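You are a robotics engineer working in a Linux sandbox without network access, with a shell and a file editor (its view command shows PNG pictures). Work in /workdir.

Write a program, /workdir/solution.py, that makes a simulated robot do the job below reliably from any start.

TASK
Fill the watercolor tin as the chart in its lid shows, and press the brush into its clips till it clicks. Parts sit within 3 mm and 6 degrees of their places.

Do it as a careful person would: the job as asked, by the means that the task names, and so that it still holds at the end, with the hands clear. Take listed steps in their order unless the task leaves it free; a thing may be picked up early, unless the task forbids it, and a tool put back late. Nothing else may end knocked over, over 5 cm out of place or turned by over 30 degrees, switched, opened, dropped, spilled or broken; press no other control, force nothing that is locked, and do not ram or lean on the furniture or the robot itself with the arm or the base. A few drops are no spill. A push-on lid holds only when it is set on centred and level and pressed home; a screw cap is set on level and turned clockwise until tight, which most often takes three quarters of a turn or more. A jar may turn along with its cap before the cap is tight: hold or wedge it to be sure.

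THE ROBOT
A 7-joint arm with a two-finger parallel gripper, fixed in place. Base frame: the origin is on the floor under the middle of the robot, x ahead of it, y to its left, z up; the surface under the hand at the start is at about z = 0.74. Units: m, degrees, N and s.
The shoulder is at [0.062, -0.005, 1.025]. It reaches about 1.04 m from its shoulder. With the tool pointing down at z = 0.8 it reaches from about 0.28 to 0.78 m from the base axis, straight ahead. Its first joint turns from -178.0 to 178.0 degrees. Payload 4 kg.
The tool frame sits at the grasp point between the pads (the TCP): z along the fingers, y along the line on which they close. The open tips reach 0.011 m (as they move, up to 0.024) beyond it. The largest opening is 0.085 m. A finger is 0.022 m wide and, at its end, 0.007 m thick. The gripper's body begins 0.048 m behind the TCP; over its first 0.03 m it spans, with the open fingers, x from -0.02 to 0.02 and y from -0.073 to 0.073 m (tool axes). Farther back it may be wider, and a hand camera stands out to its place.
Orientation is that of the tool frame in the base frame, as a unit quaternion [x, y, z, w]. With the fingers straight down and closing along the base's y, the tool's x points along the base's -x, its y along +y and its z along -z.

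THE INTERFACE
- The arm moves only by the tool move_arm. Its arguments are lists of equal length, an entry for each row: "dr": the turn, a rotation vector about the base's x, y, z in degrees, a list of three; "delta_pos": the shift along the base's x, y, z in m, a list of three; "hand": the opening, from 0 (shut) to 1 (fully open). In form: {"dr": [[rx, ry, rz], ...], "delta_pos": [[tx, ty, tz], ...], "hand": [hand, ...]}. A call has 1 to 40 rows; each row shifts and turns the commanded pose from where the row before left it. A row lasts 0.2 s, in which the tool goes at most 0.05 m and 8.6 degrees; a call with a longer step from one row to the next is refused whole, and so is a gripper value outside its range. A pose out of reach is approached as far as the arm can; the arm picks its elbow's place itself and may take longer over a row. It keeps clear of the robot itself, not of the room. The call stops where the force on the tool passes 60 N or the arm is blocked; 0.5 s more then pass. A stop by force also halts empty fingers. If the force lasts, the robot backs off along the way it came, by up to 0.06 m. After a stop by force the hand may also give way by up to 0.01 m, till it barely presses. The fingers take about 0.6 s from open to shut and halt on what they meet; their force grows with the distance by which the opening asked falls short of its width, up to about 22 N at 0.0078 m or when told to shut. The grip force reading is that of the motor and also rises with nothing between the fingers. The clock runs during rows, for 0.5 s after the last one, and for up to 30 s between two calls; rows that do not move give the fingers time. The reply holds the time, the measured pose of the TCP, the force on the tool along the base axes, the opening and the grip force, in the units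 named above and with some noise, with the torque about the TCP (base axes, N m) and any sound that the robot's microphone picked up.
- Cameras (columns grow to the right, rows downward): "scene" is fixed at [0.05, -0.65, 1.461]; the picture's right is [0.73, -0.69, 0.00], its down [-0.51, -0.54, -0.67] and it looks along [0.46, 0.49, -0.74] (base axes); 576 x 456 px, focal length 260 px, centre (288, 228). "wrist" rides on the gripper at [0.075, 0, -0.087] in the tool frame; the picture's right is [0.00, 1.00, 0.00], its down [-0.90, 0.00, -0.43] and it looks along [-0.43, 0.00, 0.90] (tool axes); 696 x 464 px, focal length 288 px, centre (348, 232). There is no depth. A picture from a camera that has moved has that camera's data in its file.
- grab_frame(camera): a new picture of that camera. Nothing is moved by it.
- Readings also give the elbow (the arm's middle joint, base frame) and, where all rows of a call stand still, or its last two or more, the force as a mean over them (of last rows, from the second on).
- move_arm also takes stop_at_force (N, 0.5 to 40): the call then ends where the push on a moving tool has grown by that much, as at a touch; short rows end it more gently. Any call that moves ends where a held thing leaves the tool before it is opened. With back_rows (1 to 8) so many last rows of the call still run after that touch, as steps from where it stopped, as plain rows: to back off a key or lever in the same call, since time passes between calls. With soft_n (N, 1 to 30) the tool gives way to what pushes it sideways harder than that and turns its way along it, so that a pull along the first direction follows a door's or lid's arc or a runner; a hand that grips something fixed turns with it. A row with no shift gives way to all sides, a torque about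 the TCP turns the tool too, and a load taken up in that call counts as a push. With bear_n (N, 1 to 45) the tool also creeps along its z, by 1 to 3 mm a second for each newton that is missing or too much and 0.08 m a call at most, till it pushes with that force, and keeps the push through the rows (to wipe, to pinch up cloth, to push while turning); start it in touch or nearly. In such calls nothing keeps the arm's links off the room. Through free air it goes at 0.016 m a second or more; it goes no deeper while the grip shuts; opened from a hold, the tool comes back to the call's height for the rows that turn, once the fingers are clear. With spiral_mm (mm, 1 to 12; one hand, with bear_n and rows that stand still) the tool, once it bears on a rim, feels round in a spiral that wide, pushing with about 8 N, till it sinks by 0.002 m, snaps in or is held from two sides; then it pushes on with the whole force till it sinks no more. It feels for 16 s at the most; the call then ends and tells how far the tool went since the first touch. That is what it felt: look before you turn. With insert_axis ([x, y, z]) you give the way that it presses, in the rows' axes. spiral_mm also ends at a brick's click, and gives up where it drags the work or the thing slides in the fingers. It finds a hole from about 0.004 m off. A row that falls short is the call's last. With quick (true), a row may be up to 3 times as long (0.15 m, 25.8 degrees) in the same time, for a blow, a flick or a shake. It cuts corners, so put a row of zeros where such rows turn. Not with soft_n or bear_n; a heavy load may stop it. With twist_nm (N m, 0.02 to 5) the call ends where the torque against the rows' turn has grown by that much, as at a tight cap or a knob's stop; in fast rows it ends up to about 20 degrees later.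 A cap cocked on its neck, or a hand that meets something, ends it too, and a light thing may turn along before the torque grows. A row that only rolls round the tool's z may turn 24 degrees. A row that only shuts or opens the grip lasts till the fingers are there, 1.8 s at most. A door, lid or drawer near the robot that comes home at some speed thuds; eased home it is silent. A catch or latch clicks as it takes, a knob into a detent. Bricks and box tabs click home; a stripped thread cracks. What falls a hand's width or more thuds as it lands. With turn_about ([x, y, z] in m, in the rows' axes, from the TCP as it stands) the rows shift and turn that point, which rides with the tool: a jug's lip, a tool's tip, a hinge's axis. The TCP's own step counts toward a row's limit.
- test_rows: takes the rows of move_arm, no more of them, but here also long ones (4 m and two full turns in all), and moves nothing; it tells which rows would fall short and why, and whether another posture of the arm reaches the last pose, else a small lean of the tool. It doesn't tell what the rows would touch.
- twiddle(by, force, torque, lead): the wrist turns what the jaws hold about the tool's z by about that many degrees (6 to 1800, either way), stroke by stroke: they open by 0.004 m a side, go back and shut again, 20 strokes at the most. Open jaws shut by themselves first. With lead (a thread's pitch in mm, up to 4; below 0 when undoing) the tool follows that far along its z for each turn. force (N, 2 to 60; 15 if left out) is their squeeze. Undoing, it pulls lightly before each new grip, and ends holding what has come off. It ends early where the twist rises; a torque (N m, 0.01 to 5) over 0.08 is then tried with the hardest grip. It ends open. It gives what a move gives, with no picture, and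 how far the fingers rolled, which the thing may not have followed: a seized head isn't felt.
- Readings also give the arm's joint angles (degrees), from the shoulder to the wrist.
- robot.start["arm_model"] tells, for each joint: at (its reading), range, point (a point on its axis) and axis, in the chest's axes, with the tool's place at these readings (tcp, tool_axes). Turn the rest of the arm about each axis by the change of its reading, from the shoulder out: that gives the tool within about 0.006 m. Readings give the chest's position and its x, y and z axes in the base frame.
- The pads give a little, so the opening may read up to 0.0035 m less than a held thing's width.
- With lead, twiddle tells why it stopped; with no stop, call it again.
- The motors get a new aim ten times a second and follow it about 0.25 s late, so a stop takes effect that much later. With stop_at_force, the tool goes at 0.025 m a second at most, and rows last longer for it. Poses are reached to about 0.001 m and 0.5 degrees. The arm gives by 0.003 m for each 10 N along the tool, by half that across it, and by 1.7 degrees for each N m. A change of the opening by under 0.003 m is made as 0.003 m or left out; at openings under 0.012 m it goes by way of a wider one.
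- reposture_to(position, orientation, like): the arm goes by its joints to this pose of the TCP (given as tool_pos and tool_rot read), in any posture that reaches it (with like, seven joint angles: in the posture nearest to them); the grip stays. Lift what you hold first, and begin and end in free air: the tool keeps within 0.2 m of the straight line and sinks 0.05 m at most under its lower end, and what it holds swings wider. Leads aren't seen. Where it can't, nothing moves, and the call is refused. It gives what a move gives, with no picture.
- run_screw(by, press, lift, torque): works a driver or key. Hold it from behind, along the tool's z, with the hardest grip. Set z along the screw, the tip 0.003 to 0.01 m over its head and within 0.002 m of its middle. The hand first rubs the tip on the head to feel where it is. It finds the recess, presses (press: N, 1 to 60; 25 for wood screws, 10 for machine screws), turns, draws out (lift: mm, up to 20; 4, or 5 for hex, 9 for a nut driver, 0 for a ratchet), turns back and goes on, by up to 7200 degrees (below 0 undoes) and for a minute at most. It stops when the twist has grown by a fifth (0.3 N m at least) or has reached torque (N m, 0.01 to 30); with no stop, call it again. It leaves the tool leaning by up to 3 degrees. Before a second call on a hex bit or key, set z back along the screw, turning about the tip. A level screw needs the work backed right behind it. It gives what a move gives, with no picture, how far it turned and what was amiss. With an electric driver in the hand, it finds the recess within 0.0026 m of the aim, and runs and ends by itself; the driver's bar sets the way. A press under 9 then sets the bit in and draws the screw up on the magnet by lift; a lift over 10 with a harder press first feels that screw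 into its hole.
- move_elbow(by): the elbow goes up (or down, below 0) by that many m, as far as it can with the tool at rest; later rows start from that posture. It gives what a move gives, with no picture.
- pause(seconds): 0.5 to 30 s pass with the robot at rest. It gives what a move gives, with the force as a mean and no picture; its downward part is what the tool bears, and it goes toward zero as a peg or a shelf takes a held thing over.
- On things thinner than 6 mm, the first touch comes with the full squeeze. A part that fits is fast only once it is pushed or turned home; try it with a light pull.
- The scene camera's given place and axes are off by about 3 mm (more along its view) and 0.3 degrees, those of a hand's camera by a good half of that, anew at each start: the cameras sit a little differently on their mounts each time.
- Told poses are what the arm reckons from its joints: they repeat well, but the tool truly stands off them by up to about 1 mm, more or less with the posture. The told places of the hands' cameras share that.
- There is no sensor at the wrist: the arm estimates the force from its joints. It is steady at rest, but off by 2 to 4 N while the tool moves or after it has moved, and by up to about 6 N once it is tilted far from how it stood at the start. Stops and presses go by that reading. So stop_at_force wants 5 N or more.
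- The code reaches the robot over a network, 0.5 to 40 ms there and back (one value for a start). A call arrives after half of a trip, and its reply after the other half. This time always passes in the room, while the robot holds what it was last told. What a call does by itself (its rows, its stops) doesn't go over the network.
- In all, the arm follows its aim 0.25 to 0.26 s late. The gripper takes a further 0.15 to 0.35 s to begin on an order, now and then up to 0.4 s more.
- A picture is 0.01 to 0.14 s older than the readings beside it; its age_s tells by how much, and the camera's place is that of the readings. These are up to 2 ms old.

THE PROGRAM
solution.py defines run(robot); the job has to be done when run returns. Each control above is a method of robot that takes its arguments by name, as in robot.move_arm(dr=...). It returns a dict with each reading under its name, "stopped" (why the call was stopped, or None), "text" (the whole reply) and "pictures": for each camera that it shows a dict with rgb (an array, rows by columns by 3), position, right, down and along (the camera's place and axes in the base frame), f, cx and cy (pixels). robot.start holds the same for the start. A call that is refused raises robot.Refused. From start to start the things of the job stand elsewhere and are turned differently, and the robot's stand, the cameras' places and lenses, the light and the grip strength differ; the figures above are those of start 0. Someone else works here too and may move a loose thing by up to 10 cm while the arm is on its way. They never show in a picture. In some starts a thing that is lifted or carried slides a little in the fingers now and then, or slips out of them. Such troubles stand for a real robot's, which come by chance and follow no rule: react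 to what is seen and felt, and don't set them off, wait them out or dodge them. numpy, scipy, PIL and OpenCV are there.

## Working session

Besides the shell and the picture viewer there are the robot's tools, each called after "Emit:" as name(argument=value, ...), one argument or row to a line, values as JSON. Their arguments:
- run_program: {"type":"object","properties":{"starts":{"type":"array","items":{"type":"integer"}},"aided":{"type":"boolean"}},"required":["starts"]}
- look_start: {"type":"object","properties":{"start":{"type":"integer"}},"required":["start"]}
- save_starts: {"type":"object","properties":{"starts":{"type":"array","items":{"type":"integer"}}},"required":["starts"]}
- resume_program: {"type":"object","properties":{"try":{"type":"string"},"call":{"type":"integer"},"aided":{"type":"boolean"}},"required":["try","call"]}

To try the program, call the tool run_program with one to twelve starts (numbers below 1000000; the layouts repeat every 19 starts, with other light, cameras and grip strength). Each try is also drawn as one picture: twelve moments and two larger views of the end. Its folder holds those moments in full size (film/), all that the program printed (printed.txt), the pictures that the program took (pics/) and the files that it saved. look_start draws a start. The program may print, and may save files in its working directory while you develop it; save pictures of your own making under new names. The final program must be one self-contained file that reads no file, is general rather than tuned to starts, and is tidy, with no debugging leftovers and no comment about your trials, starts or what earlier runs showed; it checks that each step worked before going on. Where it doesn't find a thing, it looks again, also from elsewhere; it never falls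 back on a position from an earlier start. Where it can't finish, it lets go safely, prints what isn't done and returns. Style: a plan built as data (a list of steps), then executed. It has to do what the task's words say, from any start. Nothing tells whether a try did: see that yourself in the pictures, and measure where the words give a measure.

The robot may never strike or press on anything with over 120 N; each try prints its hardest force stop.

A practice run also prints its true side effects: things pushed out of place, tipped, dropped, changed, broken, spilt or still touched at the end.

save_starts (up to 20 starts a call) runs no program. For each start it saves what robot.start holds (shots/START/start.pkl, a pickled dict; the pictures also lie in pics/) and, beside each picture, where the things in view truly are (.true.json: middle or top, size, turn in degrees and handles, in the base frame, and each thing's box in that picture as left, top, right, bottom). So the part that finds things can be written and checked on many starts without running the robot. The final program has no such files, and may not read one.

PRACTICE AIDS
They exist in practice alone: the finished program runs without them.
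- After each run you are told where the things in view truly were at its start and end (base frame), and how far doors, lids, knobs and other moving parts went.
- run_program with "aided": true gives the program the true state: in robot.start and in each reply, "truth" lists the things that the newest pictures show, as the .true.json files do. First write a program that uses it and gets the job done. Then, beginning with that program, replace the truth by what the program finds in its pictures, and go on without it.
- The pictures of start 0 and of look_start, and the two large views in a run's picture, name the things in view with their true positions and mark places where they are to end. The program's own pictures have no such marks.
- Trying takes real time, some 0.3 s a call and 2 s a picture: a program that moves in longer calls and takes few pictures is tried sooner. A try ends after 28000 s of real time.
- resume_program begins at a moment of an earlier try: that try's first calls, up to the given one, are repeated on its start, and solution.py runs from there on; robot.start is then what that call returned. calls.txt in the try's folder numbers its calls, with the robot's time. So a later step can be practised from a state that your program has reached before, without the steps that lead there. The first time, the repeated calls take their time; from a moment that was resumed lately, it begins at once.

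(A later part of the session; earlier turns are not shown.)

```bash
cd /workdir && grep -E "STRAY|CHEAT|SETBACK|TIN|N on|END" runs/011_start20/log.txt | grep -v injected | sed 's/array//; s/np.float64//g; s/; the commanded.*//' | cut -c1-165 | head -70
```

```text
[51 t71 p20]   STRAY BAD (([ 566.6, -238.7,  748.2]), 147, 0, 1.0, False) truth ([0.695, 0.057, 0.756], -83.0, 90) cpu 40
[51 t71 p20]   CHEAT q 0.2 88 0.18
[59 t115 p20]   SETBACK the arm was stopped: stopped in row 13: the force on the tool passed its limit at 63 N (the readings are from after the stop)
[131 t198 p34]   STRAY ok (([762.2,  25.9, 752.2]), -89, 3, 0.77, True) truth ([0.762, 0.024, 0.75], 91.0, 0) cpu 39
[157 t260 p38]   SETBACK it is not between the fingers
[185 t294 p46]   STRAY BAD None truth ([0.634, -0.068, 0.762], -164.0, 90) cpu 39
[185 t294 p46]   CHEAT q 0.27 89 0.06
[189 t330 p46]   SETBACK a finger came down on something
[203 t344 p52]   STRAY BAD None truth ([0.634, -0.068, 0.762], -164.0, 90) cpu 38
[203 t344 p52]   CHEAT q 0.25 85 0.03
[208 t381 p52]   SETBACK a finger came down on something
[222 t394 p58]   STRAY BAD None truth ([0.634, -0.068, 0.762], -164.0, 90) cpu 38
[222 t394 p58]   CHEAT q 0.25 86 0.03
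[226 t431 p58]   SETBACK a finger came down on something
[251 t461 p65]   STRAY ok (([625.4, -36.2, 754.2]), 90, 1, 1.0, True) truth ([0.625, -0.037, 0.753], -90.0, 0) cpu 39
[290 t542 p69]   SETBACK it is not between the fingers
[304 t556 p75]   STRAY ok (([612.7, -62.6, 768.2]), 73, 20, 0.94, True) truth ([0.613, -0.064, 0.766], 72.0, 22) cpu 41
[369 t658 p88]   STRAY BAD None truth ([0.624, -0.131, 0.764], -101.0, 90) cpu 45
[369 t658 p88]   CHEAT q 0.33 89 0.08
[377 t706 p88]   SETBACK the arm was stopped: stopped in row 31: the arm was blocked (hand on something outside)
[402 t735 p97]   STRAY BAD None truth ([0.398, -0.336, 0.747], -65.0, 180) cpu 41
[402 t735 p97]   CHEAT q 0.43 2 0.33
[408 t774 p97]   SETBACK there is no room to set it down
[430 t797 p106]   STRAY BAD None truth ([0.398, -0.336, 0.747], -65.0, 180) cpu 40
[430 t797 p106]   CHEAT q 0.32 5 0.32
[436 t835 p106]   SETBACK there is no room to set it down
[458 t858 p115]   STRAY BAD None truth ([0.397, -0.338, 0.747], -64.0, 180) cpu 43
[458 t858 p115]   CHEAT q 0.27 2 0.32
[464 t896 p115]   SETBACK there is no room to set it down
[492 t931 p122]   STRAY BAD (([597.4, -48.9, 765.4]), 121, 14, 0.98, True) truth ([0.563, -0.386, 0.747], 130.0, 0) cpu 43
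[492 t931 p122]   CHEAT q 0.0 0 0.02
[498 t969 p122]   SETBACK it is not between the fingers
[518 t988 p131]   STRAY BAD (([597.4, -48.9, 765.4]), 121, 14, 0.98, True) truth ([0.563, -0.386, 0.747], 130.0, 0) cpu 42
[518 t988 p131]   CHEAT q 0.0 0 0.02
[523 t1026 p131]   SETBACK it is not between the fingers
[543 t1047 p140]   STRAY BAD (([597.4, -48.9, 765.4]), 121, 14, 0.99, True) truth ([0.563, -0.386, 0.747], 130.0, 0) cpu 41
[543 t1047 p140]   CHEAT q 0.0 0 0.02
[549 t1086 p140]   SETBACK it is not between the fingers
[569 t1105 p149]   STRAY BAD (([597.4, -48.8, 765.5]), 121, 14, 0.98, True) truth ([0.563, -0.386, 0.747], 130.0, 0) cpu 42
[569 t1105 p149]   CHEAT q 0.0 0 0.02
[574 t1143 p149]   SETBACK it is not between the fingers
[601 t1175 p156]   STRAY BAD None truth ([0.428, 0.098, 0.747], -166.0, 0) cpu 45
[601 t1175 p156]   CHEAT q 0.0 0 0.01
[608 t1215 p156]   SETBACK it is not between the fingers
[628 t1233 p165]   STRAY BAD None truth ([0.428, 0.098, 0.747], -166.0, 0) cpu 44
[628 t1233 p165]   CHEAT q 0.0 0 0.01
[633 t1271 p165]   SETBACK it is not between the fingers
[653 t1289 p174]   STRAY BAD None truth ([0.428, 0.098, 0.747], -166.0, 0) cpu 42
[653 t1289 p174]   CHEAT q 0.0 0 0.01
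[658 t1327 p174]   SETBACK it is not between the fingers
[678 t1345 p183]   STRAY BAD None truth ([0.428, 0.098, 0.747], -166.0, 0) cpu 41
[678 t1345 p183]   CHEAT q 0.0 0 0.01
[683 t1383 p183]   SETBACK it is not between the fingers
[703 t1409 p184]   SETBACK it is not between the fingers
[717 t1423 p190]   STRAY BAD (([543.5, -15.3, 760.2]), 92, 1, 0.96, True) truth ([0.46, -0.178, 0.747], 44.0, 0) cpu 42
[717 t1423 p190]   CHEAT q 0.0 0 0.01
[722 t1461 p190]   SETBACK it is not between the fingers
[728 t1472 p190]   SETBACK a finger came down on something
[735 t1481 p190]   SETBACK a finger came down on something
[762 t1514 p197]   STRAY BAD (([550.1, -40.6, 760.9]), 92, 5, 0.48, True) truth ([0.397, 0.009, 0.747], 35.0, 0) cpu 43
[762 t1514 p197]   CHEAT q 0.0 0 0.01
[768 t1553 p197]   SETBACK it is not between the fingers
[775 t1563 p197]   SETBACK it is not between the fingers
[789 t1578 p203]   STRAY BAD (([550.2, -40.1, 760.1]), 92, 1, 0.48, True) truth ([0.397, 0.009, 0.747], 35.0, 0) cpu 43
[789 t1578 p203]   CHEAT q 0.0 0 0.0
[794 t1616 p203]   SETBACK it is not between the fingers
[814 t1634 p212]   STRAY BAD (([550.3, -40.6, 760.9]), 92, 6, 0.44, True) truth ([0.397, 0.009, 0.747], 35.0, 0) cpu 44
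[814 t1634 p212]   CHEAT q 0.0 0 0.01
[822 t1674 p212]   SETBACK it is not between the fingers
[847 t1704 p219]   STRAY BAD (([545.1,   9.2, 759.7]), 91, 2, 0.41, True) truth ([0.566, -0.24, 0.747], -33.0, 0) cpu 43
```

```bash
cd /workdir && cat build.sh && wc -l src/*.py tmp/dev.py && cat tmp/dev.py && ls runs
```

```text
#!/bin/bash
cd /workdir
if [ "$1" = clean ]; then cat src/[0-9]*.py > solution.py; else cat src/[0-9]*.py tmp/dev.py > solution.py; [ -n "$1" ] && echo "$1" >> solution.py; fi
python3 -c "import ast;ast.parse(open('solution.py').read())" && wc -l solution.py
  149 src/1_geometry.py
  149 src/2_things.py
  142 src/3_vision.py
  211 src/4_finding.py
  150 src/5_arm.py
  214 src/6_table.py
  358 src/7_job.py
  116 tmp/dev.py
 1489 total


# ================= DEV
import pickle as _pk, time as _tm, traceback as _tb
np.set_printoptions(suppress=True, linewidth=200)
_D = dict(truth={}, n=0, call=0, t=0, step=None, rec=[])
def log(*a):
    with open('log.txt', 'a') as f: print(f"[{_D['call']} t{_D['t']:.0f} p{_D['n']}]", *a, file=f)
class _Spy:
    def __init__(s, r): s.r = r; s.start = r.start; s.Refused = r.Refused
    def __getattr__(s, name):
        def call(**kw):
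            o = getattr(s.r, name)(**kw); _D['call'] += 1; _D['t'] = o.get('t', _D['t'])
            if name == 'grab_frame':
                _D['n'] += 1; _D['now'] = {x['name']: x for x in o.get('truth', [])}; _D['truth'].update(_D['now']); _D['pic'] = o['pictures']['wrist']
            else:
                j = o.get('joint angles')
                if o.get('stopped') or o.get('heard'): log('   ', name, 'STOP', o.get('stopped'), o.get('heard'), o.get('force'), o.get('tool_pos'))
                if j and (abs(j[2]) > 80 or abs(j[4]) > 100 or o['elbow'][2] < 1.03 or j[5] < 0 or abs(j[6]) > 165): log('    joints', j, o['elbow'])
                with open('moves.txt', 'a') as f: print(_D['call'], o.get('t'), len(kw.get('dr', [])), o.get('tool_pos'), j, o.get('finger_gap'), o.get('grasp_force'), o.get('force'), file=f)
            return o
        return call
_NAMES = [n + ' watercolor pan' for n in 'white yellow orange red pink purple blue teal green brown grey black'.split()] + ['yellow lifting sponge', 'small mixing cup', 'watercolor brush']
def _tr(): 
    t = _D.get('now', {}).get(_D['name']); return t and (t['centre'], t.get('yaw'), t.get('tilt'))
def _fmt(P): return f"{np.round(P.p * 1000, 1)} {np.round(Rotation.from_matrix(P.R).as_euler('ZYX', degrees=True), 1)}"
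def _keep(tag, job, **kw):
    pic = dict(_D['pic']); pic['rgb'] = cv2.imencode('.png', np.asarray(pic['rgb']))[1] if _SAVE else None
    _D['rec'].append(dict(tag=tag, n=_D['n'], name=_D['name'], pic=pic, tool=(job.arm.pose.p, job.arm.pose.R), gap=job.arm.gap, truth=_D.get('now'), tin=(job.table.tin.p, job.table.tin.R), seated=[_D['plan'].index(s) for s in job.table.seated], **kw))
_SAVE = True
def _wrap(cls, name):
    def deco(f):
        old = getattr(cls, name); setattr(cls, name, lambda self, *a, **k: f(old, self, *a, **k))
    return deco
@_wrap(Job, 'survey')
def _(old, self):
    plan = old(self); _D['plan'] = plan; c = self.calibration; _D['cal'] = (c.correction.p, c.correction.R, c.grey); _D['chart'] = [s.swatch for s in plan]
    log('survey tin', _fmt(self.table.tin), 'cal', _fmt(c.correction), c.grey, 'loose', len(self.table.loose), 'missing', [_NAMES[i] for i, s in enumerate(plan) if self.table.part_for(s) is None])
    return [s for i, s in enumerate(plan) if _ONLY is None or i in _ONLY]
@_wrap(Job, 'attempt')
def _(old, self, step):
    _D['name'] = _NAMES[_D['plan'].index(step)]; log('==', _D['name'])
    try: return old(self, step)
    except Setback as e: log('  SETBACK', e); raise
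@_wrap(Job, 'search')
def _(old, self, step):
    log('  SEARCH', self.last_places.get(step)); return old(self, step)
@_wrap(Job, 'look')
def _(old, self):
    v = old(self); _keep(_D.get('tag') or _ins.currentframe().f_back.f_back.f_code.co_name, self, held=self.held and (self.held.p, self.held.R)); return v
@_wrap(Job, 'survey_tin')
def _(old, self):
    _D['tag'] = 'tin%d' % _D['n']
    try: r = old(self)
    finally: _D['tag'] = None
    log('  survey_tin', _fmt(self.table.tin), len(r)); _D['views'] = r; return r
@_wrap(Job, 'search_tin')
def _(old, self, step):
    t0 = _tm.process_time(); old(self, step); s = self.table.part_for(step); t = _D['truth'].get(_D['name'])
    ok = s is not None and t and np.linalg.norm(s.middle - t['centre']) < 0.004
    log('  STRAY', 'ok' if ok else 'BAD', s and (np.round(s.middle * 1000, 1), round(s.pose.yaw), round(s.pose.tilt), round(s.quality, 2), s.stray), 'truth', t and (t['centre'], t['yaw'], t['tilt']), 'cpu', round(_tm.process_time() - t0))
    if _DROP and not ok and t:
        k = step.kind; c = np.array(t['centre'])
        L = [examine(_D['views'], k, Pose(c, turn(t['yaw'], a, b)) @ Pose((0, 0, -k.size[2] / 2)), (2, 2, 2, 6, 6, 4)) for a, b in ([(0, 0)] if k is BRUSH else [(t['tilt'] * math.cos(u), t['tilt'] * math.sin(u)) for u in np.arange(8) * np.pi / 4])]
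        b = max(L, key=lambda s: s.quality); b.stray = True; log('  CHEAT q', round(b.quality, 2), round(b.pose.tilt), round(b.mottle, 2))
        if s: self.table.forget(s)
        b.colours = [step.swatch] * 9; self.table.note([b])
@_wrap(Job, 'insert')
def _(old, self, step):
    if _DROP and _D.setdefault('drops', []).count(step) < _DROP:
        _D['drops'].append(step); g = _D.setdefault('rng', np.random.default_rng(int(self.table.tin.p[1] * 1e5) % 1000)); tb = self.table
        for _ in range(50):
            xy = (g.uniform(-.15, .15), g.uniform(-.08, .21)) if g.random() < .6 else step.place.p[:2] + g.normal(0, .015, 2)
            goal = tb.tin @ flat(*xy, CARRY_Z, tb.placings(step, self.held)[0].yaw + g.normal(0, 15)) @ self.held.inverse()
            if reachable(goal) and to_polar(goal)[0] > .27: break
        self.travel(goal); self.arm.grip(self.arm.gap + .015); raise Setback('injected drop')
    return old(self, step)
@_wrap(Job, 'measure_tin')
def _(old, self, view, covers=()):
    r = old(self, view, covers); _D.setdefault('tq', []).append(round(_D['q'], 2))
    if r is None: log('  TIN LOST', _D['q'])
    return r
_fit, _examine = fit, examine
def fit(*a, **k):
    r = _fit(*a, **k); _D['q'] = r[1]; return r
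def examine(*a, **k):
    _D['seen'] = _examine(*a, **k); return _D['seen']
@_wrap(Job, 'approach')
def _(old, self, step):
    s = old(self, step); log('  seen', np.round(s.middle * 1000, 1), round(s.pose.yaw, 1), 'q', round(s.quality, 2), 'truth', _tr(), 'mis', step.kind is PAN and round(mismatch(s.colours[0], step.swatch), 2)); return s
@_wrap(Table, 'choose_grasp')
def _(old, self, step, seen):
    t = _tm.process_time(); g = old(self, step, seen); log('  grasp', list(vars(g).values()), 'r', round(to_polar(seen.pose)[0], 3), 'room', round(1000 * self.room(g.tool(seen), g.opening(seen.kind), self.obstacles(seen.middle, seen)), 1), 'cpu', round(_tm.process_time() - t, 1)); return g
@_wrap(Job, 'measure_held')
def _(old, self, view, kind):
    a = self.held; _D['rec'][-1]['tag'] = 'held'; r = old(self, view, kind)
    log('  held change', _fmt(a.inverse() @ self.held), 'gap', self.arm.gap, 'mid', np.round((view.tool @ self.held).carry((0, 0, kind.size[2] / 2)) * 1000, 1), 'truth', _tr()); return r
@_wrap(Job, 'set_aside')
def _(old, self, step):
    log('  ASIDE'); return old(self, step)
@_wrap(Arm, 'lower')
def _(old, self, z):
    a = self.aim; r = old(self, z); log('  lower', round(r * 1000, 1), 'drift', np.round((self.pose.p - a.p)[:2] * 1000, 1), 'F', self.push); return r
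@_wrap(Job, 'in_place')
def _(old, self, step, views):
    _D['name'] = _NAMES[_D['plan'].index(step)]; r = old(self, step, views); seen = _D['seen']; t = _D['truth'].get(_D['name'])
    log('  in_place', len(views), step.kind.name, r, _fmt((self.table.tin @ step.place).inverse() @ seen.pose), 'q', round(seen.quality, 2), 'mis', round(seen.unlike(step.swatch), 2) if step.kind is PAN else 0, 'truth', t and (t['centre'], t['yaw'], t['tilt']), _D['name'][:6]); return r
import inspect as _ins
_run = run
_ONLY = None
_DROP = 0
def run(robot):
    try: _run(_Spy(robot))
    except Exception: log(_tb.format_exc()); print('EXC', _tb.format_exc()[-300:])
    log('END cpu', round(_tm.process_time()), 'tin q', np.percentile(_D.get('tq', [0]), [0, 5, 50]))
    _pk.dump(dict(rec=_D['rec'], cal=_D.get('cal'), chart=_D.get('chart')), open('rec.pkl', 'wb'))
002_start1
003_start0
004_start0
004_start1
005_start0
006_start12
006_start16
006_start2
006_start4
006_start7
006_start9
008_start4
009_start0
010_start19
010_start20
010_start21
010_start22
010_start23
010_start24
011_start20
011_start25
```

```bash
cd /workdir && cat src/1_*.py src/2_*.py src/3_*.py
```

```text
"""Fills a watercolor tin as the chart in its lid shows and clicks the brush into its clips.

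The wrist camera surveys the table and reads the chart. The job is then built as a list
of steps, one for each part. A step looks at its part from close by, picks it up, measures
the held part and the tin in one picture, lowers the part into its place and checks it.

Lengths are in metres and angles in degrees. Heights of things count from the table top.
"""
import contextlib
import copy
import functools
import itertools
import math
from dataclasses import dataclass, field, replace

import cv2
import numpy as np
from scipy.ndimage import map_coordinates
from scipy.optimize import linear_sum_assignment
from scipy.spatial.transform import Rotation

MM = 0.001
UP = np.array([0.0, 0.0, 1.0])
TABLE_Z = 0.74


class Setback(Exception):
    """A stage did not work out, so its step has to begin again."""


# ---------------------------------------------------------------- geometry

def wrap(angle, period=360.0):
    return (angle + period / 2) % period - period / 2


def turn(yaw=0.0, pitch=0.0, roll=0.0):
    return Rotation.from_euler("ZYX", [yaw, pitch, roll], degrees=True).as_matrix()


def least_turn(a, b):
    """The smallest rotation that takes the unit vector a to b."""
    axis = np.cross(a, b)
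    sine = np.linalg.norm(axis)
    return Rotation.from_rotvec(axis * math.atan2(sine, np.dot(a, b)) / max(sine, 1e-12))


class Pose:
    """A place and a turn; `a @ b` is the pose b given in the frame of a."""

    def __init__(self, p=(0.0, 0.0, 0.0), R=None):
        self.p = np.array(p, float)
        self.R = np.eye(3) if R is None else np.array(R, float)

    def __matmul__(self, other):
        return Pose(self.p + self.R @ other.p, self.R @ other.R)

    def inverse(self):
        return Pose(-self.p @ self.R, self.R.T)

    def carry(self, points):
        return np.asarray(points) @ self.R.T + self.p

    def local(self, points):
        return (np.asarray(points) - self.p) @ self.R

    def shifted(self, shift):
        return Pose(self.p + shift, self.R)

    def turn_to(self, other):
        return Rotation.from_matrix(other.R @ self.R.T).as_rotvec(degrees=True)

    @property
    def yaw(self):
        return math.degrees(math.atan2(self.R[1, 0], self.R[0, 0]))

    @property
    def tilt(self):
        return math.degrees(math.acos(min(1.0, abs(self.R[2, 2]))))


def flat(x, y, z, yaw=0.0):
    return Pose((x, y, z), turn(yaw))


def apart(a, b):
    """The level distance of two poses."""
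    return float(np.linalg.norm(a.p[:2] - b.p[:2]))


def grid(xs, ys, zs):
    return np.array(list(itertools.product(xs, ys, zs)), float)


@dataclass
class Box:
    """A block that stands on its pose."""
    pose: Pose
    size: tuple

    def corners(self, margin=0.0):
        x, y, z = self.size
        x, y = x / 2 + margin, y / 2 + margin
        return self.pose.carry(grid((-x, x), (-y, y), (0.0, z + margin)))

    def distance(self, points):
        local = self.pose.local(points)
        local[..., :2] = np.abs(local[..., :2])
        over = local - np.multiply(self.size, (0.5, 0.5, 1.0))
        return np.linalg.norm(np.maximum(over, 0), axis=-1) + np.minimum(over.max(axis=-1), 0)


# An outline is an array of edges, each a point and a direction. Seen from the camera,
# the brighter side of an edge lies to its left.

def stroke(a, b, count, span=0.8):
    a, b = np.array(a, float), np.array(b, float)
    along = 0.5 + span / 2 * np.linspace(-1, 1, count)[:, None]
    return np.stack([a + along * (b - a), np.tile((b - a) / np.linalg.norm(b - a), (count, 1))], 1)


def rectangle(x, y, z, length, width, count, span=0.75):
    corners = [(x + i * length / 2, y + j * width / 2, z)
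               for i, j in ((1, -1), (1, 1), (-1, 1), (-1, -1))]
    return np.concatenate([stroke(corners[k - 1], corners[k], count, span) for k in range(4)])


def circle(x, y, z, radius, count):
    angle = (np.arange(count) + 0.5) * 2 * np.pi / count
    cos, sin, zero = np.cos(angle), np.sin(angle), np.zeros(count)
    return np.stack([np.c_[x + radius * cos, y + radius * sin, zero + z], np.c_[-sin, cos, zero]], 1)


def dark_inside(outline):
    return outline * np.array([1.0, -1.0])[:, None]


def silhouette(vertices, view, pose):
    """The outline of a convex body as the view sees it."""
    pixels = view.project(pose.carry(vertices))
    hull = cv2.convexHull(pixels.astype(np.float32), clockwise=True, returnPoints=False)[:, 0]
    strokes = []
    for a, b in zip(hull, np.roll(hull, -1)):
        count = min(12, int(np.linalg.norm(pixels[a] - pixels[b]) / 3))
        if count:
            strokes.append(stroke(vertices[a], vertices[b], count, 1 - 1 / count))
    return np.concatenate(strokes) if strokes else np.empty((0, 2, 3))


# ---------------------------------------------------------------- the hand

FULL_OPENING = 0.085
FINGER_WIDTH = 0.022
FINGER_THICKNESS = 0.007
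PAD_LENGTH = 0.0375
CAMERA_MOUNT = Pose((0.0753, 0.0, -0.0882), np.array(
    [[0.0, -0.9026, -0.4304], [1.0, 0.0, 0.0], [0.0, -0.4304, 0.9026]]))


def tip_reach(gap):
    """How far the finger tips stand beyond the TCP; they swing on links as they close."""
    return math.sqrt(0.0575 ** 2 - (gap / 2 - 0.0055) ** 2) - 0.033


def hand_blocks(gap):
    """The pads, fingers, links and body as blocks: x from, to, y from, to, z from, to."""
    half, tip = gap / 2, tip_reach(gap)
    side = [(-0.011, 0.011, half, half + FINGER_THICKNESS, tip - PAD_LENGTH, tip),
            (-0.008, 0.008, half + 0.005, half + 0.017, tip - 0.045, tip - 0.012),
            (-0.015, 0.015, half + 0.003, half + 0.030, tip - 0.062, tip - 0.042),
            (-0.018, 0.018, 0.012, half + 0.032, -0.070, tip - 0.050)]
    mirrored = [(x0, x1, -y1, -y0, z0, z1) for x0, x1, y0, y1, z0, z1 in side]
    return side + mirrored + [(-0.020, 0.020, -0.073, 0.073, -0.078, -0.052)]


def pad_outline(gap):
    """The edges along which the pads stand dark against the table."""
    tip, edge, rounding = tip_reach(gap), FINGER_WIDTH / 2, 0.004
    inner, outer, root = gap / 2 + 0.00064, gap / 2 + FINGER_THICKNESS, tip - PAD_LENGTH - 0.0004
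    pad = np.concatenate([
        stroke((edge, inner, tip - rounding), (edge, outer, tip - rounding), 8, 0.5),
        stroke((-edge, inner, tip), (edge, inner, tip), 10, 0.55),
        stroke((-edge, inner, root), (-edge, inner, tip), 16, 0.75),
        stroke((-edge, inner + 0.004, root), (-edge, inner, root), 4, 0.5)])
    return np.concatenate([pad, dark_inside(pad * (1, -1, 1))])


# ---------------------------------------------------------------- the things of the job
# The tin's x runs along the rows toward the cup, its y toward the hinge. Each part's
# frame lies as the tin's when the part is in its place; the jaws close along its y.

TRAY_Z, FLOOR_Z, CHART_Z, CLIP_Z = 0.0123, 0.005, 0.004, 0.012
TRAY_SIZE = (0.2817, 0.1394)
TIN_SIZE = (0.286, 0.144)
LID_Y = 0.146
COLUMNS_X = [-0.118 + 0.035 * k for k in range(6)]
ROW_Y, END_X, BRUSH_X = 0.041, 0.111, -0.0303
SWATCH_SIZE = (0.0279, 0.034)
SWATCHES = [(x, y) for y in (0.1839, 0.1183) for x in COLUMNS_X]
HANDLE = (-0.0905, 0.0502)
BRISTLES_X = 0.0686
SPONGE_PROFILE = [(0.0018, 0.0), (0.0, 0.003), (0.0, 0.018)]


def pan_outline(view, pose):
    """Both edges of the white rim, which blur widens."""
    rim = max(0.0015, 2.5 * np.linalg.norm(view.camera.p - pose.p) / view.focal)
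    return np.concatenate([rectangle(0, 0, 0.015, 0.0245 + rim, 0.0365 + rim, 10),
                           dark_inside(rectangle(0, 0, 0.015, 0.0245 - rim, 0.0365 - rim, 10))])


def cup_outline(view, pose):
    return np.concatenate([circle(0, 0, 0.018, 0.018, 40),
                           dark_inside(circle(0, 0, 0.018, 0.015, 40))])


def sponge_outline(view, pose):
    """A block with rounded edges, which the jaws squash to their gap."""
    halves = np.array([0.018, 0.015, 0.009])
    across = np.abs(view.tool.R[:, 1] @ pose.R).argmax()
    halves[across] = min(halves[across], view.gap / 2 - 0.0005)
    layers = [grid((-x, x), (-y, y), [z]) for inset, z in SPONGE_PROFILE for x, y in [halves[:2] - inset]]
    return silhouette(np.concatenate(layers), view, pose)


def brush_outline(view, pose):
    """The sides and ends of the red handle, and the root of the bristles beyond the ferrule."""
    _, y, z = pose.local(view.camera.p) - (0.0, 0.0, 0.005)
    facing = Pose((0.0, 0.0, 0.005), turn(roll=math.degrees(math.atan2(-y, z))))
    butt, ferrule = HANDLE
    edges = [stroke((butt + 0.011, -0.0048, 0), (ferrule, -0.0048, 0), 20, 0.95),
             stroke((ferrule, 0.0048, 0), (butt + 0.011, 0.0048, 0), 20, 0.95),
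             stroke((butt, 0.002, 0.0018), (butt, -0.002, 0.0018), 6, 0.5),
             stroke((ferrule, -0.003, 0.0046), (ferrule, 0.003, 0.0046), 8),
             stroke((BRISTLES_X, 0.003, 0.004), (BRISTLES_X, -0.003, 0.004), 6)]
    edges = np.concatenate(edges)
    return np.stack([facing.carry(edges[:, 0]), edges[:, 1] @ facing.R.T], 1)


@dataclass(frozen=True)
class Kind:
    name: str
    size: tuple
    squeeze: float      # how much less than its width the jaws are asked to open
    tips_at: float      # the height of the finger tips over its foot in a grip
    channel: str        # what sets it off in a picture
    outline: object


PAN = Kind("pan", (0.026, 0.038, 0.015), 0.038, 0.0065, "white", pan_outline)
SPONGE = Kind("sponge", (0.036, 0.030, 0.018), 0.007, 0.0075, "yellow", sponge_outline)
CUP = Kind("cup", (0.036, 0.036, 0.018), 0.004, 0.0075, "white", cup_outline)
BRUSH = Kind("brush", (0.180, 0.010, 0.010), 0.010, 0.0025, "red", brush_outline)


@dataclass(eq=False)
class Sighting:
    kind: Kind
    pose: Pose
    quality: float = 1.0
    colours: list = field(default_factory=list)
    mottle: float = 0.0
    stray: bool = False     # it lies on the tin, not on the table

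    def unlike(self, swatch):
        return np.percentile([mismatch(colour, swatch) for colour in self.colours], 30)

    @property
    def middle(self):
        return self.pose.carry((0.0, 0.0, self.kind.size[2] / 2))

    @property
    def box(self):
        return Box(self.pose, self.kind.size)


def tin_outline(view, pose):
    wells = [rectangle(x, y, TRAY_Z, 0.029, 0.041, 4) for x in COLUMNS_X for y in (ROW_Y, -ROW_Y)]
    wells += [rectangle(END_X, -ROW_Y, TRAY_Z, 0.039, 0.033, 4), circle(END_X, ROW_Y, TRAY_Z, 0.0196, 16)]
    swatches = [rectangle(x, y, CHART_Z, *SWATCH_SIZE, 3) for x, y in SWATCHES]
    return np.concatenate([rectangle(0, 0, TRAY_Z, *TRAY_SIZE, 40, 0.95),
                           dark_inside(np.concatenate(wells + swatches))])


def tin_box(tin):
    """The tin with its open lid."""
    return Box(tin @ Pose((0, LID_Y / 2, 0)), (TIN_SIZE[0], TIN_SIZE[1] + LID_Y, TRAY_Z))


def tin_blocks(tin):
    """The tray, the lid's floor and its three outer walls."""
    (length, width), wall = TIN_SIZE, 0.004
    blocks = [(0, 0, length, width + wall, TRAY_Z), (0, LID_Y, length, width, CHART_Z),
              (0, LID_Y + (width - wall) / 2, length, wall, TRAY_Z)]
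    blocks += [(side * (length - wall) / 2, LID_Y, wall, width, TRAY_Z) for side in (1, -1)]
    return [Box(tin @ Pose((x, y, 0)), size) for x, y, *size in blocks]


# ---------------------------------------------------------------- pictures

@dataclass
class Calibration:
    correction: Pose    # the camera's true pose in its told one
    grey: np.ndarray    # the colour that the table has in the pictures


class View:
    """A picture of the wrist camera with the camera's corrected pose; the table's colour reads 1."""

    def __init__(self, picture, tool, gap, calibration):
        self.gap = gap
        axes = np.column_stack([picture["right"], picture["down"], picture["along"]])
        self.tool = Pose(tool.p, Rotation.from_matrix(axes @ CAMERA_MOUNT.R.T).as_matrix())
        self.camera = self.tool @ CAMERA_MOUNT @ calibration.correction
        self.focal = picture["f"]
        self.centre = np.array([picture["cx"], picture["cy"]]) - 0.5
        self.hidden = np.ones(picture["rgb"].shape[:2], np.uint8)
        self.hidden[2:-2, 2:-2] = 0
        self.rgb = (np.asarray(picture["rgb"]) / calibration.grey).astype(np.float32)
        red, green, blue = cv2.split(cv2.GaussianBlur(self.rgb, (0, 0), 0.7))
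        self.channels = {
            "white": np.log((np.minimum(np.minimum(red, green), blue) + (red + green + blue) / 3) / 2 + 0.25),
            "yellow": (np.minimum(red, green) - blue) / (red + 0.3),
            "red": (red - np.maximum(green, blue)) / (red + 0.3)}

    def without(self, bodies):
        """The same view with some convex bodies, each given by its corners, blanked out."""
        view = copy.copy(self)
        view.hidden = self.hidden.copy()
        for corners in bodies:
            hull = cv2.convexHull(np.round(self.project(corners)).astype(np.int32))
            cv2.fillConvexPoly(view.hidden, hull, 1)
            cv2.polylines(view.hidden, [hull], True, 1, 5)
        return view

    def without_hand(self):
        return self.without(self.tool.carry(grid(block[:2], block[2:4], block[4:]))
                            for block in hand_blocks(self.gap))

    def moved(self, motion):
        view = copy.copy(self)
        view.camera = motion @ self.camera
        return view

    def project(self, points):
        local = self.camera.local(points)
        return local[..., :2] / np.maximum(local[..., 2:], 0.01) * self.focal + self.centre

    def sees(self, points):
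        return sample(self.hidden, self.project(points), order=0, outside=1) == 0

    def read(self, channel, points):
        return sample(self.channels[channel], self.project(points))

    def colour(self, points):
        pixels = self.project(points)
        return np.median([sample(self.rgb[..., k], pixels) for k in range(3)], axis=1)

    def from_above(self, image, plane, size, pitch):
        """The image laid out on a plane (column along x, row along y), and where it is seen."""
        camera = self.camera
        lens = np.array([[self.focal, 0, self.centre[0]], [0, self.focal, self.centre[1]], [0, 0, 1]])
        corner = plane.carry([-(size[0] - 1) / 2 * pitch, -(size[1] - 1) / 2 * pitch, 0])
        mapping = lens @ camera.R.T @ np.column_stack([plane.R[:, :2] * pitch, corner - camera.p])
        laid = cv2.warpPerspective(image, mapping, size, flags=cv2.INTER_LINEAR | cv2.WARP_INVERSE_MAP)
        seen = cv2.warpPerspective(1 - self.hidden, mapping, size,
                                   flags=cv2.INTER_NEAREST | cv2.WARP_INVERSE_MAP)
        ahead = np.add.outer(mapping[2, 1] * np.arange(size[1]), mapping[2, 0] * np.arange(size[0]))
        return laid, (seen > 0) & (ahead + mapping[2, 2] > 0.03)

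    def ground(self):
        """A square of the table around what the picture shows: its middle and its width."""
        height = self.camera.p[2] - TABLE_Z
        ray = self.camera.R @ (0.0, -0.2, 1.0)
        return self.camera.p + ray * height / max(-ray[2], 0.5), min(0.8, 2.6 * height)


def sample(image, pixels, order=1, outside=0):
    return map_coordinates(image, [pixels[..., 1], pixels[..., 0]], order=order,
                           cval=outside, prefilter=False)


def on_plane(plane, size, pitch, column, row):
    return plane.carry([(column - (size[0] - 1) / 2) * pitch, (row - (size[1] - 1) / 2) * pitch, 0])


# ---------------------------------------------------------------- fitting outlines

def match_edges(view, channel, outline, pose, reach):
    """Looks up to `reach` pixels across each visible edge for the step in the picture.

    Gives the edges' points, their normals in the picture, the pixels found and which were found.
    """
    points = pose.carry(outline[:, 0])
    pixels = view.project(points)
    along = view.project(points + 1e-4 * outline[:, 1] @ pose.R.T) - pixels
    along /= np.linalg.norm(along, axis=1, keepdims=True) + 1e-12
    across = np.c_[along[:, 1], -along[:, 0]]
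    steps = np.arange(-reach - 0.75, reach + 0.76, 0.25)
    probes = pixels[:, None] + steps[:, None] * across[:, None]
    visible = sample(view.hidden, probes[:, ::4], order=0, outside=1).max(axis=1, initial=0) == 0
    probes, along, across, pixels = probes[visible], along[visible], across[visible], pixels[visible]
    profile = np.mean([sample(view.channels[channel], probes + k * along[:, None], order=3)
                       for k in (-1.5, 0.0, 1.5)], axis=0)
    slope = profile[:, 4:] - profile[:, :-4]
    before, here, after = slope[:, :-2], slope[:, 1:-1], slope[:, 2:]
    peaks = (here > before) & (here >= after) & (here > 0.02)
    offsets = steps[3:-3] + 0.125 * (after - before) / np.maximum(2 * here - before - after, 1e-9)
    score = np.where(peaks, np.sqrt(np.abs(here)) * np.exp(-(steps[3:-3] / reach) ** 2), 0)
    offset = np.take_along_axis(offsets, score.argmax(axis=1)[:, None], axis=1)
    return outline[visible, 0], across, pixels + offset * across, peaks.any(axis=1)


def fit(views, channel, outline, guess, spread, reaches=(5, 3, 2, 2)):
    """Moves a pose till its outline lies on the edges of the views.

    `spread` tells how far the guess may be off along its own axes: three lengths in mm and
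    three angles. Gives the pose and the share of the visible outline that was found.
    """
    stiffness = 1 / np.r_[np.multiply(spread[:3], MM), np.radians(spread[3:])] ** 2
    change, pose, misses = np.zeros(6), guess, np.empty(0)
    for reach in reaches:
        matches = [match_edges(view, channel, outline(view, pose), pose, reach) for view in views]
        for _ in range(4):
            normal, pull, misses = np.diag(stiffness), -stiffness * change, []
            for view, (points, across, pixels, found) in zip(views, matches):
                world = pose.carry(points)
                local = view.camera.local(world)
                miss = np.where(found, ((pixels - view.project(world)) * across).sum(axis=1), np.inf)
                slant = -(across * local[:, :2]).sum(axis=1) / local[:, 2]
                shift = np.c_[across, slant] @ view.camera.R.T @ guess.R * view.focal / local[:, 2:]
                slopes = np.c_[shift, np.cross((world - pose.p) @ guess.R, shift)]
                weight = 1 / (1 + (miss / (0.3 * reach)) ** 2)
                normal = normal + slopes.T @ (slopes * weight[:, None])
                pull = pull + slopes.T @ (weight * np.where(found, miss, 0))
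                misses.append(miss)
            change += np.linalg.solve(normal, pull)
            pose = guess @ Pose(change[:3], Rotation.from_rotvec(change[3:]).as_matrix())
        misses = np.concatenate(misses)
    return pose, float(np.mean(np.abs(misses) < 0.9)) if len(misses) >= 16 else 0.0
```

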